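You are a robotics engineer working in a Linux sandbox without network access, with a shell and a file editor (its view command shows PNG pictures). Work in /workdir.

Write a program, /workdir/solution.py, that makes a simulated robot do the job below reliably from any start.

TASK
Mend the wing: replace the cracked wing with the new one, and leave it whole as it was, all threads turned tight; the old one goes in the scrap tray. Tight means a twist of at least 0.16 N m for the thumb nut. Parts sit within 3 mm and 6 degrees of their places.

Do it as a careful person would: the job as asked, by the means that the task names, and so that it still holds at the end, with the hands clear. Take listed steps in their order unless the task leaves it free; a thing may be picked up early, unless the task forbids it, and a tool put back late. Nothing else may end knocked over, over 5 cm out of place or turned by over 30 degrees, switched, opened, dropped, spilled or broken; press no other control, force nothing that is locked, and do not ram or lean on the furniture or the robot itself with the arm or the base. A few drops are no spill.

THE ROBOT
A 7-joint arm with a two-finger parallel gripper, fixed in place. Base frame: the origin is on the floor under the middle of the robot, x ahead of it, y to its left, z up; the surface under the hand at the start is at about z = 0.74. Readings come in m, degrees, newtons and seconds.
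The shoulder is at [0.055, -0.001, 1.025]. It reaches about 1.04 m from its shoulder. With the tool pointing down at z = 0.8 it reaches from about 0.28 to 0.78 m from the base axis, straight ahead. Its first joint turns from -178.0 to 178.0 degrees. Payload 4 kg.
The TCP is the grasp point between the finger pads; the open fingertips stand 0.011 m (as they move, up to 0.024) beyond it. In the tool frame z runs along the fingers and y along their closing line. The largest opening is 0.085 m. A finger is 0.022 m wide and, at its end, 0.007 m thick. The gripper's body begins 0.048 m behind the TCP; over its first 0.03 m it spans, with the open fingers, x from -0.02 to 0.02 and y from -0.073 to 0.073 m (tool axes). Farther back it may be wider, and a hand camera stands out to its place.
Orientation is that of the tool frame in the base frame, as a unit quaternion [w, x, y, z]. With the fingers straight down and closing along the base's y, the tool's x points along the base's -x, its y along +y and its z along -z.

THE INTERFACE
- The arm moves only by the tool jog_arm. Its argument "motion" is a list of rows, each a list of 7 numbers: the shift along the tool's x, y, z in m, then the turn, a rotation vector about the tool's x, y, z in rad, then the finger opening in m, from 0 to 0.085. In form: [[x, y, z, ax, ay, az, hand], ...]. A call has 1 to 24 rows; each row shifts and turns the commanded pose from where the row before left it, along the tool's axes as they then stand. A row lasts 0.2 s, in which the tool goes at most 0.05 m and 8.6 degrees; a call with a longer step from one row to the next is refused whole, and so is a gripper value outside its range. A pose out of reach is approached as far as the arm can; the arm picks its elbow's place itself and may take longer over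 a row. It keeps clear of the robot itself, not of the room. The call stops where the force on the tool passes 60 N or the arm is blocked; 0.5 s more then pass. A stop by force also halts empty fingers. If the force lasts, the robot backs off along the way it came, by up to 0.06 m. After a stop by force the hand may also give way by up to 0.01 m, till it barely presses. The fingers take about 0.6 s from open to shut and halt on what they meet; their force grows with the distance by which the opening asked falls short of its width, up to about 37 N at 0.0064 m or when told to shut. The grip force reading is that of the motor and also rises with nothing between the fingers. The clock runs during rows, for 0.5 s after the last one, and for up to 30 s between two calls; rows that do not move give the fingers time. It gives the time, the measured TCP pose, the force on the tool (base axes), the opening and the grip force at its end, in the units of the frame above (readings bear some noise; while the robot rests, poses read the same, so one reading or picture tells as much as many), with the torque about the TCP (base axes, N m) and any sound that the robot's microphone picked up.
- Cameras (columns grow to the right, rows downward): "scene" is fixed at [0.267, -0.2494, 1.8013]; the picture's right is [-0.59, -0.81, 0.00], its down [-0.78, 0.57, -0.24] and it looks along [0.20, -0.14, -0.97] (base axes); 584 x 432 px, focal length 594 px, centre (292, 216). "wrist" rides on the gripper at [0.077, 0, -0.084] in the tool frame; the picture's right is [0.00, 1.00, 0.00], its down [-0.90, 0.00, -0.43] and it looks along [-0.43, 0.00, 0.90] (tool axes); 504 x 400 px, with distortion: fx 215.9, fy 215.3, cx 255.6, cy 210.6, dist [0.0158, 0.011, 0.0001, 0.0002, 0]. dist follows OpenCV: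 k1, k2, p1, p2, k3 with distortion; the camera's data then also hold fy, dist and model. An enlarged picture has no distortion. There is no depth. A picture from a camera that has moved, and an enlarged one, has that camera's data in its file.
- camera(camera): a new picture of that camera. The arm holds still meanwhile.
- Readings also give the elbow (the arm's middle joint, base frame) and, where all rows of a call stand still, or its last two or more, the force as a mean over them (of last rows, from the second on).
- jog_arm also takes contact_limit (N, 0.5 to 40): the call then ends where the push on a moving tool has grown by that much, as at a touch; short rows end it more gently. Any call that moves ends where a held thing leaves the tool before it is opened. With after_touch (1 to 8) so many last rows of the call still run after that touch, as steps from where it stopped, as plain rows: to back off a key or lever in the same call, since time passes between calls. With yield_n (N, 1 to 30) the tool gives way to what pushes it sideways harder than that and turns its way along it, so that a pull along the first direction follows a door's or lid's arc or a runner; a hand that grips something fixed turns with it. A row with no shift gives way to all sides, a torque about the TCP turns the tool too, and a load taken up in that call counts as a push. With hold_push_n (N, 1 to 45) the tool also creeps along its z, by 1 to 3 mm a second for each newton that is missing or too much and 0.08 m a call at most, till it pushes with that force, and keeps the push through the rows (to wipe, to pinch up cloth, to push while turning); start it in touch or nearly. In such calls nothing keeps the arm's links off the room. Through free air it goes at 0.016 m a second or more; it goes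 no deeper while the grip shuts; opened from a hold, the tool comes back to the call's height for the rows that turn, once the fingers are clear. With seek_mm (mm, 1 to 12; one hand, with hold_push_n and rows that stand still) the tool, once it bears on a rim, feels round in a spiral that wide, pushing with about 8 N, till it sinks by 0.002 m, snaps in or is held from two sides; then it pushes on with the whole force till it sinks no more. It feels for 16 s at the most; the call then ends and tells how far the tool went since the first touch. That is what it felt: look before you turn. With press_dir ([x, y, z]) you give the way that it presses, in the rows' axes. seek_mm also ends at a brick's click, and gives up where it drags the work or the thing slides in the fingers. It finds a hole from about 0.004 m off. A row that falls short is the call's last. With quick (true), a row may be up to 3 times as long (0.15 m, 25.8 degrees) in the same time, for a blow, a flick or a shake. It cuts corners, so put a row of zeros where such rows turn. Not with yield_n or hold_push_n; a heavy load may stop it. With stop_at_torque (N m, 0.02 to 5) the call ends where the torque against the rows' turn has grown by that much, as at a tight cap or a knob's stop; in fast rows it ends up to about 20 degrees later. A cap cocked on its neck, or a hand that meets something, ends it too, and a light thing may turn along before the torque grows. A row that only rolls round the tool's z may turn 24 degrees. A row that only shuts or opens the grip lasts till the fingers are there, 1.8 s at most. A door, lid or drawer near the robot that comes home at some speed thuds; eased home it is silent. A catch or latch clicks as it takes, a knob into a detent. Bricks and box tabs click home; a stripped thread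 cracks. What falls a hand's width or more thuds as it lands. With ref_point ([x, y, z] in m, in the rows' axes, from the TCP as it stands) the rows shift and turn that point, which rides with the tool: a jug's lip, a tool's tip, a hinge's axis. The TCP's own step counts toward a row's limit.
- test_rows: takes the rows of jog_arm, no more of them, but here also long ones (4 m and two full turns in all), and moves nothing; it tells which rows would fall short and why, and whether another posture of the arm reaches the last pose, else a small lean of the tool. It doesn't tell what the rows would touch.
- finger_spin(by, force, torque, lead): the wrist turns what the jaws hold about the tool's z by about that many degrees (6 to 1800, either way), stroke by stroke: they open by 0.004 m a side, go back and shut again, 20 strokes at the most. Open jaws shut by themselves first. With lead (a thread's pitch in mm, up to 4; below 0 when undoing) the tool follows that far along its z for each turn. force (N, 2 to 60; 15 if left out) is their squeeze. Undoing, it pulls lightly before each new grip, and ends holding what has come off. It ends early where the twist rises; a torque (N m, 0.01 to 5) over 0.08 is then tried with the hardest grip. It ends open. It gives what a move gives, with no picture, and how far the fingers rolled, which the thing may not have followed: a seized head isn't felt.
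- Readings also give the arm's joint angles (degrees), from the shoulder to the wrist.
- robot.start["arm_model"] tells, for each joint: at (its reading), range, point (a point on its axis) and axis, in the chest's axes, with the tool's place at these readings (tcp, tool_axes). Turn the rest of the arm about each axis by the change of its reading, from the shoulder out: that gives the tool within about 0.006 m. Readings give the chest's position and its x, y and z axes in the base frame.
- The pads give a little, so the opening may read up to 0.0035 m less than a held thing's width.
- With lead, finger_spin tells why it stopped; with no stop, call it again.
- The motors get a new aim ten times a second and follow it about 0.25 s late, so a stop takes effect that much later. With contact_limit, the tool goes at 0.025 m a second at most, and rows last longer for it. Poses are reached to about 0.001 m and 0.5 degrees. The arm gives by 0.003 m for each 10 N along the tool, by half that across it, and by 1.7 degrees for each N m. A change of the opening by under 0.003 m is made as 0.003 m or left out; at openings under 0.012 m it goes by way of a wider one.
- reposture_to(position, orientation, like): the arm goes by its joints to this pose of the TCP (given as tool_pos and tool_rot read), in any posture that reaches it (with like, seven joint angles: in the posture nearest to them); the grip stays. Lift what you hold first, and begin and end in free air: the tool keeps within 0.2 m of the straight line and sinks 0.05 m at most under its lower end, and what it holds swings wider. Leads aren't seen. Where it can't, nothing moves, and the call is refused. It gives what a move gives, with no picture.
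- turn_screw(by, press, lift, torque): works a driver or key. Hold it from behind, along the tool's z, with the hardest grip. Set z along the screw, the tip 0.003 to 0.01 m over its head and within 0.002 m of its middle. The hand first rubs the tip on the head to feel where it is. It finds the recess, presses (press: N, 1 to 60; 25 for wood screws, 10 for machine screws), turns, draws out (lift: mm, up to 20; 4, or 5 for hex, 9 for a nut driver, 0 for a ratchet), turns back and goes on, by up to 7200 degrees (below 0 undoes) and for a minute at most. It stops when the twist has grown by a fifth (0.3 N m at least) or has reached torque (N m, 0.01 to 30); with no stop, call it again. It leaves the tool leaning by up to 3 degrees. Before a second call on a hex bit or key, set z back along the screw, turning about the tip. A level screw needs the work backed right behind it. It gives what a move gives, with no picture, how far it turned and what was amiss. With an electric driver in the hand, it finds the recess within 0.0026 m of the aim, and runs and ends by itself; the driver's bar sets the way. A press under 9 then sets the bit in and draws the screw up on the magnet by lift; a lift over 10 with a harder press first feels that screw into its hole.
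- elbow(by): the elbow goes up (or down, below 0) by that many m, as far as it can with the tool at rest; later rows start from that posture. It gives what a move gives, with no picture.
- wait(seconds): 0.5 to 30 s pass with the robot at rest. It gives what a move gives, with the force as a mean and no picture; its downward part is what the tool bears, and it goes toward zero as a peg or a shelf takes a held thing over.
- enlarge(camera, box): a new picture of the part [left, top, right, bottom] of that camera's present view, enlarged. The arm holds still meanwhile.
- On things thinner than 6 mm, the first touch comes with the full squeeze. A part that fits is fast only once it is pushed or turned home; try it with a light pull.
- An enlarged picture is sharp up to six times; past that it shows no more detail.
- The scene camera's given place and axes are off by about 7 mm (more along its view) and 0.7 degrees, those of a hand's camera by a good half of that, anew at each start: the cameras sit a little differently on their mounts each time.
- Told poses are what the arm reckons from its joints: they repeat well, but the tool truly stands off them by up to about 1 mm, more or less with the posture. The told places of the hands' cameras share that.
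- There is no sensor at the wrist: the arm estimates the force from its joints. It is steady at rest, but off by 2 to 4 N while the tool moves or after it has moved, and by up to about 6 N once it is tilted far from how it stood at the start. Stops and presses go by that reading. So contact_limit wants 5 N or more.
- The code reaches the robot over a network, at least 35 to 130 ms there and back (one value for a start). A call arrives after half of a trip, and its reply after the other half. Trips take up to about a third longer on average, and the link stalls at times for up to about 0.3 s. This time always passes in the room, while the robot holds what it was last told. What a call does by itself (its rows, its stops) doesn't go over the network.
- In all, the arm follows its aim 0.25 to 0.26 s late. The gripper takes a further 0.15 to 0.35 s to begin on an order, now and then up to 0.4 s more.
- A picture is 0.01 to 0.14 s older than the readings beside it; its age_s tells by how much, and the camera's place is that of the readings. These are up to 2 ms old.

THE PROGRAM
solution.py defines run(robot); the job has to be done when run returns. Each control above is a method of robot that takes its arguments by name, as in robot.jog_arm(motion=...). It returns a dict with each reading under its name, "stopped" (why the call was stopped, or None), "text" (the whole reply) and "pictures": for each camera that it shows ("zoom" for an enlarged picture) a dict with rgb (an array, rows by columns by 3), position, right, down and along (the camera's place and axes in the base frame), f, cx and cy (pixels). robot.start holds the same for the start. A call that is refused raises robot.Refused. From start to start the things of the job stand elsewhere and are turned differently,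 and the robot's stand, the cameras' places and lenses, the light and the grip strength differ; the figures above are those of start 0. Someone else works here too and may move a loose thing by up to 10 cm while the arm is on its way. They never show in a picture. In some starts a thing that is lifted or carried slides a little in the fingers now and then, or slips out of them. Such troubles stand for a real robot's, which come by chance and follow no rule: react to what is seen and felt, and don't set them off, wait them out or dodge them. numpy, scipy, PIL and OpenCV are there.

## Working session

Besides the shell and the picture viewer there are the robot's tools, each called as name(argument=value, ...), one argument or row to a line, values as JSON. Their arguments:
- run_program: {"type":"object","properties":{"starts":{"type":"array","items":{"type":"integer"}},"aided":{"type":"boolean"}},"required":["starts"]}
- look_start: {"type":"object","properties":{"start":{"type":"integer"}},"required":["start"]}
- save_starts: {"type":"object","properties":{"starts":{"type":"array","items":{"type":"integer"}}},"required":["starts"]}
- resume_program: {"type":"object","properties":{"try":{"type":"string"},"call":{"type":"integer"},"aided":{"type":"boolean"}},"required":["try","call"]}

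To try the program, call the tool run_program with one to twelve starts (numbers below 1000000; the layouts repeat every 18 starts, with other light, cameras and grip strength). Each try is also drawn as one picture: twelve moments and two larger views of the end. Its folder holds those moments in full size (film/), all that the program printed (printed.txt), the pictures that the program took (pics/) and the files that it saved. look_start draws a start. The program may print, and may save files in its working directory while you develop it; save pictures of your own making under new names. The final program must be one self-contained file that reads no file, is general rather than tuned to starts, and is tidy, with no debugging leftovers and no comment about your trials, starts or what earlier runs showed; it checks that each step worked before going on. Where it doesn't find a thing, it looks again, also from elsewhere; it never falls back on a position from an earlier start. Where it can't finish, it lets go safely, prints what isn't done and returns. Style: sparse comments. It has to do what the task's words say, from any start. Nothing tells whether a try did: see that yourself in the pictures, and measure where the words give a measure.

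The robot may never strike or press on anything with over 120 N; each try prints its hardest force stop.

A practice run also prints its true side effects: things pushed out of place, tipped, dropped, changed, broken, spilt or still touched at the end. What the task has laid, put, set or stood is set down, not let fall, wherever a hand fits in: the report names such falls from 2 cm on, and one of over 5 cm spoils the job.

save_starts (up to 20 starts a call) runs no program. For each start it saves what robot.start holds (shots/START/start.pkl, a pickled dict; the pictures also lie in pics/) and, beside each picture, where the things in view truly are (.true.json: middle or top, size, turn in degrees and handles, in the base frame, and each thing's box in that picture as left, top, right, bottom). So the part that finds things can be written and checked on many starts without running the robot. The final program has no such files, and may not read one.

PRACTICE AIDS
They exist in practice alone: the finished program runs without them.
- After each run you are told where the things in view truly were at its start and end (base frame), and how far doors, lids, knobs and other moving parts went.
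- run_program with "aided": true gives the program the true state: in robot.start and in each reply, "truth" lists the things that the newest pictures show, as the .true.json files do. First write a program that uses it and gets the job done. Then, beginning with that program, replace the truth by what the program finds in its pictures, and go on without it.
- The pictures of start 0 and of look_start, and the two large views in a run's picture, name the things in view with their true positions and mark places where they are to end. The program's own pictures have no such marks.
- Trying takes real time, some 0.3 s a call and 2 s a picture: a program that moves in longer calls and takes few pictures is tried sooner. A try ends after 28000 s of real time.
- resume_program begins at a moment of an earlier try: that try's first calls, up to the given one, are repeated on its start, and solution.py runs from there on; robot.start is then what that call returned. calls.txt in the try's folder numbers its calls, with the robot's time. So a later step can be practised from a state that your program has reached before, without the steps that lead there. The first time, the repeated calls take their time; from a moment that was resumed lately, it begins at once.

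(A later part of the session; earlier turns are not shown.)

run_program(
  starts=[148,149,150,151,152,153,154,155,156,157,158,159],
)

```text
start 148: the program ran to its end; ended at 1134 s after 564 calls; force stops 0; side effects: none; picture: runs/074_start148/film.png
truly, at the start (base frame, m): new wing middle [0.512, -0.494, 0.759], turned 96.0 degrees; wing clamp middle [0.3, -0.575, 0.82], turned -180.0 degrees; thumb nut middle [0.332, -0.575, 0.823], turned -180.0 degrees; thumb nut middle [0.268, -0.575, 0.823], turned -180.0 degrees; cracked wing middle [0.3, -0.576, 0.829], turned -180.0 degrees; scrap top [0.003, -0.487, 0.744], turned 179.0 degrees; scrap tray middle [0.003, -0.487, 0.758], turned 179.0 degrees
truly, at the end (base frame, m): new wing middle [0.3, -0.576, 0.829], turned -180.0 degrees; wing clamp middle [0.3, -0.576, 0.82], turned 180.0 degrees; thumb nut middle [0.332, -0.575, 0.823], turned 114.0 degrees; thumb nut middle [0.268, -0.575, 0.823], turned -27.0 degrees; cracked wing middle [0.002, -0.488, 0.763], turned 179.0 degrees; scrap top [0.003, -0.487, 0.744], turned 179.0 degrees
The first nut bears 0.35 N m.
The second nut bears 0.34 N m.
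The wing is replaced and both nuts are tight.

start 149: the program ran to its end; ended at 1087 s after 558 calls; force stops 0; side effects: none; picture: runs/074_start149/film.png
truly, at the start (base frame, m): new wing middle [0.642, -0.185, 0.759], turned -129.0 degrees; wing clamp middle [0.442, -0.442, 0.82], turned -135.0 degrees; thumb nut middle [0.464, -0.419, 0.823], turned -135.0 degrees; thumb nut middle [0.419, -0.465, 0.823], turned -135.0 degrees; cracked wing middle [0.443, -0.443, 0.829], turned -135.0 degrees; scrap top [0.218, -0.654, 0.744], turned -151.0 degrees
truly, at the end (base frame, m): new wing middle [0.443, -0.442, 0.829], turned -136.0 degrees; wing clamp middle [0.442, -0.443, 0.82], turned -135.0 degrees; thumb nut middle [0.464, -0.419, 0.823], turned 95.0 degrees; thumb nut middle [0.419, -0.465, 0.823], turned -97.0 degrees; cracked wing middle [0.219, -0.658, 0.763], turned -150.0 degrees; scrap top [0.218, -0.654, 0.744], turned -151.0 degrees
The first nut bears 0.32 N m.
The second nut bears 0.25 N m.
The wing is replaced and both nuts are tight.

start 150: the program ran to its end; ended at 1188 s after 578 calls; force stops 0; side effects: none; picture: runs/074_start150/film.png
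truly, at the start (base frame, m): new wing middle [0.648, -0.194, 0.759], turned -46.0 degrees; wing clamp middle [0.548, -0.407, 0.82], turned -135.0 degrees; thumb nut middle [0.571, -0.384, 0.823], turned -135.0 degrees; thumb nut middle [0.525, -0.429, 0.823], turned -135.0 degrees; cracked wing middle [0.549, -0.407, 0.829], turned -135.0 degrees; scrap top [0.318, -0.569, 0.744], turned -151.0 degrees
truly, at the end (base frame, m): new wing middle [0.548, -0.408, 0.829], turned -135.0 degrees; wing clamp middle [0.549, -0.406, 0.82], turned -135.0 degrees; thumb nut middle [0.571, -0.384, 0.823], turned 46.0 degrees; thumb nut middle [0.525, -0.429, 0.823], turned 143.0 degrees; cracked wing middle [0.317, -0.571, 0.763], turned -151.0 degrees; scrap top [0.318, -0.569, 0.744], turned -151.0 degrees
Trying again: the first nut is not where it was.
The first nut bears 0.36 N m.
The second nut bears 0.24 N m.
The wing is replaced and both nuts are tight.

start 151: the program ran to its end; ended at 1087 s after 537 calls; force stops 0; side effects: none; picture: runs/074_start151/film.png
truly, at the start (base frame, m): new wing middle [0.726, -0.231, 0.759], turned -44.0 degrees; wing clamp middle [0.548, -0.407, 0.82], turned -135.0 degrees; thumb nut middle [0.571, -0.384, 0.823], turned -135.0 degrees; thumb nut middle [0.525, -0.429, 0.823], turned -135.0 degrees; cracked wing middle [0.549, -0.407, 0.829], turned -135.0 degrees; scrap top [0.262, -0.538, 0.744], turned -109.0 degrees; scrap tray middle [0.262, -0.538, 0.758], turned -109.0 degrees
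truly, at the end (base frame, m): new wing middle [0.549, -0.408, 0.829], turned -135.0 degrees; wing clamp middle [0.548, -0.407, 0.82], turned -135.0 degrees; thumb nut middle [0.571, -0.384, 0.823], turned 97.0 degrees; thumb nut middle [0.525, -0.429, 0.823], turned 33.0 degrees; cracked wing middle [0.264, -0.538, 0.763], turned -109.0 degrees; scrap top [0.262, -0.538, 0.744], turned -109.0 degrees
The first nut bears 0.26 N m.
The second nut bears 0.22 N m.
The wing is replaced and both nuts are tight.

start 152: the program ran to its end; ended at 1131 s after 575 calls; force stops 0; side effects: none; picture: runs/074_start152/film.png
truly, at the start (base frame, m): new wing middle [0.504, -0.165, 0.759], turned -180.0 degrees; wing clamp middle [0.548, -0.407, 0.82], turned -135.0 degrees; thumb nut middle [0.571, -0.384, 0.823], turned -135.0 degrees; thumb nut middle [0.525, -0.429, 0.823], turned -135.0 degrees; cracked wing middle [0.549, -0.407, 0.829], turned -135.0 degrees; scrap top [0.278, -0.58, 0.744], turned -134.0 degrees; scrap tray middle [0.278, -0.58, 0.758], turned -134.0 degrees
truly, at the end (base frame, m): new wing middle [0.549, -0.408, 0.829], turned -135.0 degrees; wing clamp middle [0.549, -0.407, 0.82], turned -135.0 degrees; thumb nut middle [0.571, -0.384, 0.823], turned -39.0 degrees; thumb nut middle [0.525, -0.429, 0.823], turned 145.0 degrees; cracked wing middle [0.279, -0.582, 0.763], turned -134.0 degrees; scrap top [0.278, -0.58, 0.744], turned -134.0 degrees
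The first nut bears 0.24 N m.
The second nut bears 0.24 N m.
The wing is replaced and both nuts are tight.

start 153: the program ran to its end; ended at 1067 s after 548 calls; force stops 0; side effects: none; picture: runs/074_start153/film.png
truly, at the start (base frame, m): new wing middle [0.613, -0.053, 0.759], turned 94.0 degrees; wing clamp middle [0.548, -0.336, 0.82], turned -135.0 degrees; thumb nut middle [0.571, -0.313, 0.823], turned -135.0 degrees; thumb nut middle [0.525, -0.359, 0.823], turned -135.0 degrees; cracked wing middle [0.549, -0.337, 0.829], turned -135.0 degrees; scrap top [0.323, -0.485, 0.744], turned -120.0 degrees; scrap tray middle [0.323, -0.485, 0.758], turned -120.0 degrees
truly, at the end (base frame, m): new wing middle [0.549, -0.337, 0.829], turned -135.0 degrees; wing clamp middle [0.549, -0.336, 0.82], turned -135.0 degrees; thumb nut middle [0.571, -0.313, 0.823], turned 168.0 degrees; thumb nut middle [0.525, -0.359, 0.823], turned 105.0 degrees; cracked wing middle [0.324, -0.486, 0.763], turned -120.0 degrees; scrap top [0.323, -0.485, 0.744], turned -120.0 degrees
The first nut bears 0.29 N m.
The second nut bears 0.22 N m.
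The wing is replaced and both nuts are tight.

start 154: the program ran to its end; ended at 1150 s after 569 calls; force stops 0; side effects: none; picture: runs/074_start154/film.png
truly, at the start (base frame, m): new wing middle [0.67, -0.184, 0.759], turned 65.0 degrees; wing clamp middle [0.513, -0.371, 0.82], turned -135.0 degrees; thumb nut middle [0.535, -0.349, 0.823], turned -135.0 degrees; thumb nut middle [0.49, -0.394, 0.823], turned -135.0 degrees; cracked wing middle [0.513, -0.372, 0.829], turned -135.0 degrees; scrap top [0.301, -0.584, 0.744], turned -122.0 degrees
truly, at the end (base frame, m): new wing middle [0.513, -0.372, 0.829], turned -135.0 degrees; wing clamp middle [0.513, -0.372, 0.82], turned -135.0 degrees; thumb nut middle [0.535, -0.349, 0.823], turned 18.0 degrees; thumb nut middle [0.49, -0.394, 0.823], turned 111.0 degrees; cracked wing middle [0.303, -0.584, 0.763], turned -123.0 degrees; scrap top [0.301, -0.584, 0.744], turned -122.0 degrees
Trying again: the first nut is not where it was.
The first nut bears 0.33 N m.
The second nut bears 0.29 N m.
The wing is replaced and both nuts are tight.

start 155: the program ran to its end; ended at 1175 s after 579 calls; force stops 0; side effects: none; picture: runs/074_start155/film.png
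truly, at the start (base frame, m): new wing middle [0.47, 0.357, 0.759], turned -42.0 degrees; wing clamp middle [0.675, 0.15, 0.82], turned -90.0 degrees; thumb nut middle [0.675, 0.182, 0.823], turned -90.0 degrees; thumb nut middle [0.675, 0.118, 0.823], turned -90.0 degrees; cracked wing middle [0.676, 0.15, 0.829], turned -90.0 degrees; scrap top [0.647, -0.125, 0.744], turned -103.0 degrees; scrap tray middle [0.647, -0.125, 0.758], turned -103.0 degrees; polish tub middle [0.69, -0.385, 0.759], turned -86.0 degrees
truly, at the end (base frame, m): new wing middle [0.676, 0.15, 0.829], turned -89.0 degrees; wing clamp middle [0.675, 0.151, 0.82], turned -90.0 degrees; thumb nut middle [0.675, 0.182, 0.823], turned 95.0 degrees; thumb nut middle [0.675, 0.118, 0.823], turned -116.0 degrees; cracked wing middle [0.649, -0.127, 0.763], turned -103.0 degrees; scrap top [0.647, -0.125, 0.744], turned -103.0 degrees
The first nut bears 0.27 N m.
The second nut bears 0.30 N m.
The wing is replaced and both nuts are tight.

start 156: the program ran to its end; ended at 1113 s after 595 calls; force stops 0; side effects: none; picture: runs/074_start156/film.png
truly, at the start (base frame, m): new wing middle [0.513, 0.423, 0.759], turned 171.0 degrees; wing clamp middle [0.575, 0.2, 0.82], turned -90.0 degrees; thumb nut middle [0.575, 0.232, 0.823], turned -90.0 degrees; thumb nut middle [0.575, 0.168, 0.823], turned -90.0 degrees; cracked wing middle [0.576, 0.2, 0.829], turned -90.0 degrees; scrap top [0.53, -0.061, 0.744], turned -109.0 degrees; scrap tray middle [0.53, -0.061, 0.758], turned -109.0 degrees
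truly, at the end (base frame, m): new wing middle [0.576, 0.199, 0.829], turned -90.0 degrees; wing clamp middle [0.576, 0.201, 0.82], turned -90.0 degrees; thumb nut middle [0.575, 0.232, 0.823], turned 161.0 degrees; thumb nut middle [0.575, 0.168, 0.823], turned -171.0 degrees; cracked wing middle [0.531, -0.062, 0.763], turned -109.0 degrees; scrap top [0.53, -0.061, 0.744], turned -109.0 degrees
The first nut bears 0.31 N m.
The second nut bears 0.27 N m.
The wing is replaced and both nuts are tight.

start 157: the program ran to its end; ended at 1194 s after 585 calls; force stops 0; side effects: none; picture: runs/074_start157/film.png
truly, at the start (base frame, m): new wing middle [0.481, -0.219, 0.759], turned -78.0 degrees; wing clamp middle [0.513, -0.513, 0.82], turned -135.0 degrees; thumb nut middle [0.535, -0.49, 0.823], turned -135.0 degrees; thumb nut middle [0.49, -0.535, 0.823], turned -135.0 degrees; cracked wing middle [0.513, -0.513, 0.829], turned -135.0 degrees; scrap top [0.22, -0.635, 0.744], turned -124.0 degrees
truly, at the end (base frame, m): new wing middle [0.512, -0.513, 0.829], turned -135.0 degrees; wing clamp middle [0.513, -0.512, 0.82], turned -135.0 degrees; thumb nut middle [0.535, -0.49, 0.823], turned -75.0 degrees; thumb nut middle [0.49, -0.535, 0.823], turned 89.0 degrees; cracked wing middle [0.224, -0.636, 0.763], turned -124.0 degrees; scrap top [0.22, -0.635, 0.744], turned -124.0 degrees
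The first nut bears 0.39 N m.
The second nut bears 0.38 N m.
The wing is replaced and both nuts are tight.

start 158: the program ran to its end; ended at 1105 s after 563 calls; force stops 0; side effects: none; picture: runs/074_start158/film.png
truly, at the start (base frame, m): new wing middle [0.392, 0.292, 0.759], turned -46.0 degrees; wing clamp middle [0.575, 0.1, 0.82], turned -90.0 degrees; thumb nut middle [0.575, 0.132, 0.823], turned -90.0 degrees; thumb nut middle [0.575, 0.068, 0.823], turned -90.0 degrees; cracked wing middle [0.576, 0.1, 0.829], turned -90.0 degrees; scrap top [0.489, -0.185, 0.744], turned -80.0 degrees; wing leaflet middle [0.792, 0.073, 0.873], turned -106.0 degrees
truly, at the end (base frame, m): new wing middle [0.576, 0.1, 0.829], turned -90.0 degrees; wing clamp middle [0.576, 0.101, 0.82], turned -90.0 degrees; thumb nut middle [0.575, 0.132, 0.823], turned 96.0 degrees; thumb nut middle [0.575, 0.068, 0.823], turned 97.0 degrees; cracked wing middle [0.49, -0.184, 0.763], turned -81.0 degrees; scrap top [0.489, -0.185, 0.744], turned -80.0 degrees
Trying again: the clamp was not gripped.
The first nut bears 0.28 N m.
The second nut bears 0.29 N m.
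The wing is replaced and both nuts are tight.

start 159: the program ran to its end; ended at 1120 s after 591 calls; force stops 0; side effects: none; picture: runs/074_start159/film.png
truly, at the start (base frame, m): new wing middle [0.63, -0.148, 0.759], turned 171.0 degrees; wing clamp middle [0.477, -0.407, 0.82], turned -135.0 degrees; thumb nut middle [0.5, -0.384, 0.823], turned -135.0 degrees; thumb nut middle [0.455, -0.429, 0.823], turned -135.0 degrees; cracked wing middle [0.478, -0.407, 0.829], turned -135.0 degrees; scrap top [0.248, -0.592, 0.744], turned -153.0 degrees; scrap tray middle [0.248, -0.592, 0.758], turned -153.0 degrees
truly, at the end (base frame, m): new wing middle [0.479, -0.408, 0.829], turned -135.0 degrees; wing clamp middle [0.478, -0.406, 0.82], turned -135.0 degrees; thumb nut middle [0.5, -0.384, 0.823], turned -69.0 degrees; thumb nut middle [0.455, -0.429, 0.823], turned -96.0 degrees; cracked wing middle [0.249, -0.595, 0.763], turned -153.0 degrees; scrap top [0.248, -0.592, 0.744], turned -153.0 degrees
The first nut bears 0.27 N m.
The second nut bears 0.32 N m.
The wing is replaced and both nuts are tight.
```

```bash
cd /workdir && cmp solution.py cand_074.py && cp solution.py good_074.py; python3 - <<'E'
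import cv2,glob,numpy as np
ims=[]
for r in sorted(glob.glob('runs/074_*')):
    m=cv2.imread(sorted(glob.glob(r+'/pics/*.png'))[-1])[20:290,70:450].copy(); cv2.putText(m,r[-3:],(3,16),0,0.6,(0,255,255),2); ims.append(m)
cv2.imwrite('v/end074.png',np.vstack([np.hstack(ims[i:i+4]) for i in (0,4,8)]))
E
head -3 runs/074_start158/calls.txt | cut -c1-200; cat cm.py | head -30
```

```text
1 2.8 s jog_arm
2 6.8 s jog_arm
3 6.8 s camera
import sys,glob
r='runs/'+sys.argv[1]
C=[l.split() for l in open(r+'/calls.txt') if 'camera' in l or 'enlarge' in l]
P=[f.split('/')[-1][:-4] for f in sorted(glob.glob(r+'/pics/*.png'))][2:]
print(len(C),len(P)); print(' '.join('%s%s=%s'%(c[0],c[3][0],p[:5]) for c,p in zip(C,P)))
```

View /workdir/v/end074.png

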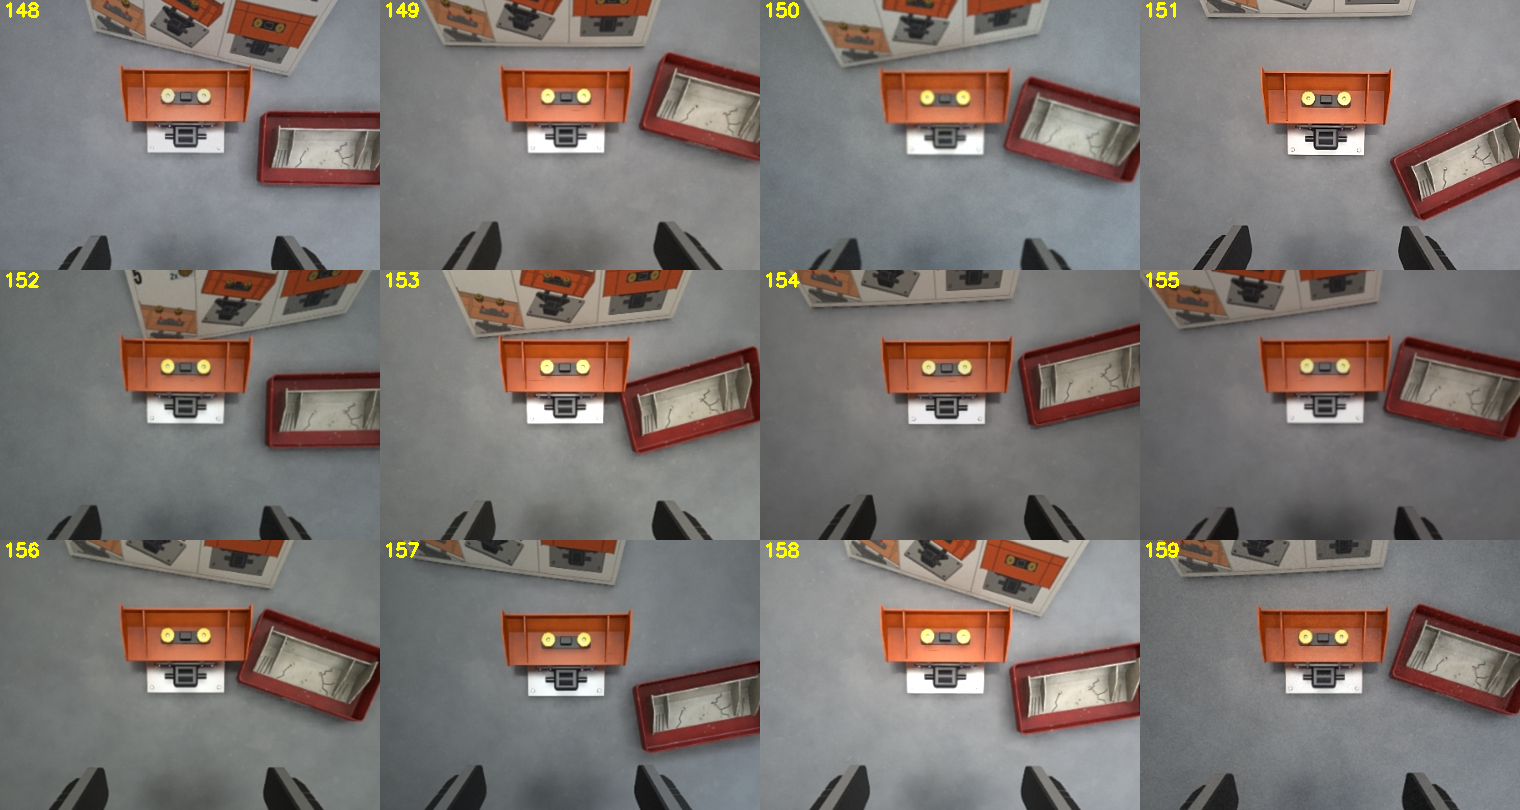

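```bash
cd /workdir && python3 - <<'E'
import cv2,glob,numpy as np
rows=[]
for s,lo in ((150,58),(154,58),(158,48)):
    F=sorted(glob.glob('runs/074_start%d/pics/*.png'%s)); print(s,len(F))
    ims=[]
    for f in F[lo:lo+20]:
        m=cv2.resize(cv2.imread(f),(176,140),interpolation=cv2.INTER_AREA); cv2.putText(m,'%d %s'%(s,f.split('/')[-1][:5]),(2,11),0,0.4,(0,255,255),1); ims.append(m)
    rows+=[np.hstack(ims[:10]),np.hstack(ims[10:])]
cv2.imwrite('v/inc074.png',np.vstack(rows))
E
grep -n '#' solution.py | cut -c1-150; cmp solution.py good_074.py && echo same
```

```text
150 106
154 108
158 107
12:TIPS = 0.0238           # fingertips beyond the TCP at small openings
14:# Points of the fingers, their links, the body and the camera, in the tool frame
496:# Heights over the table
502:SWING = 30              # degrees each way at which the fingers still clear the clamp's knob
591:    # Getting about
632:    # Finding things
793:    # Handling parts
856:            free, radius, sure = "yc", 0.0, 0.1      # the studs hide the bores
1000:    # Parking
1041:    # Threads
1134:    # The steps
same
```

View /workdir/v/inc074.png

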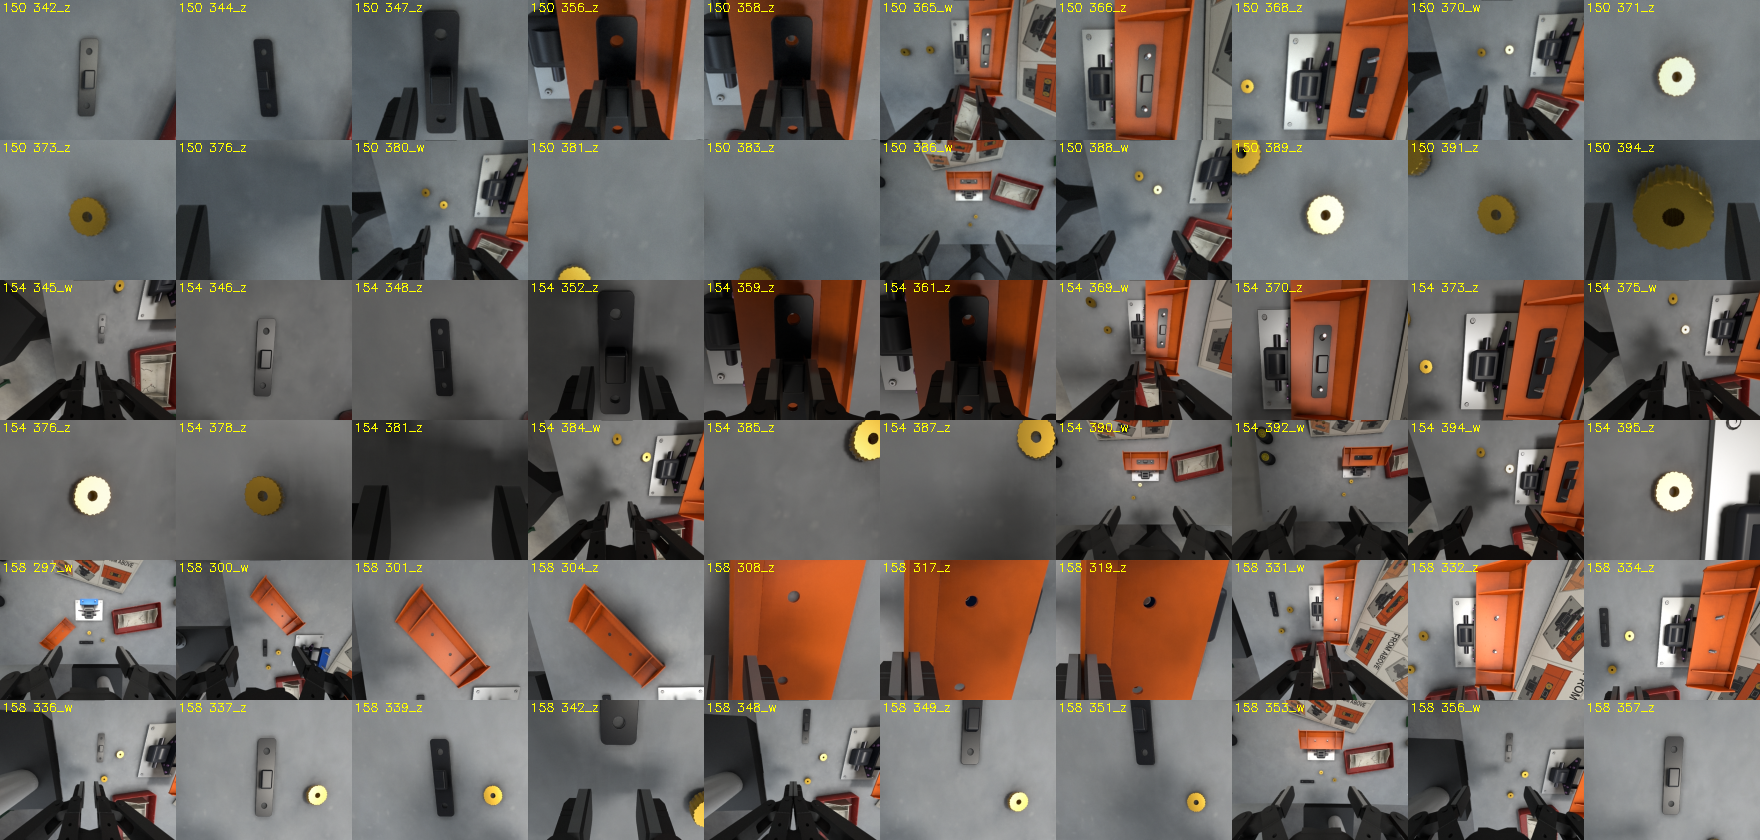

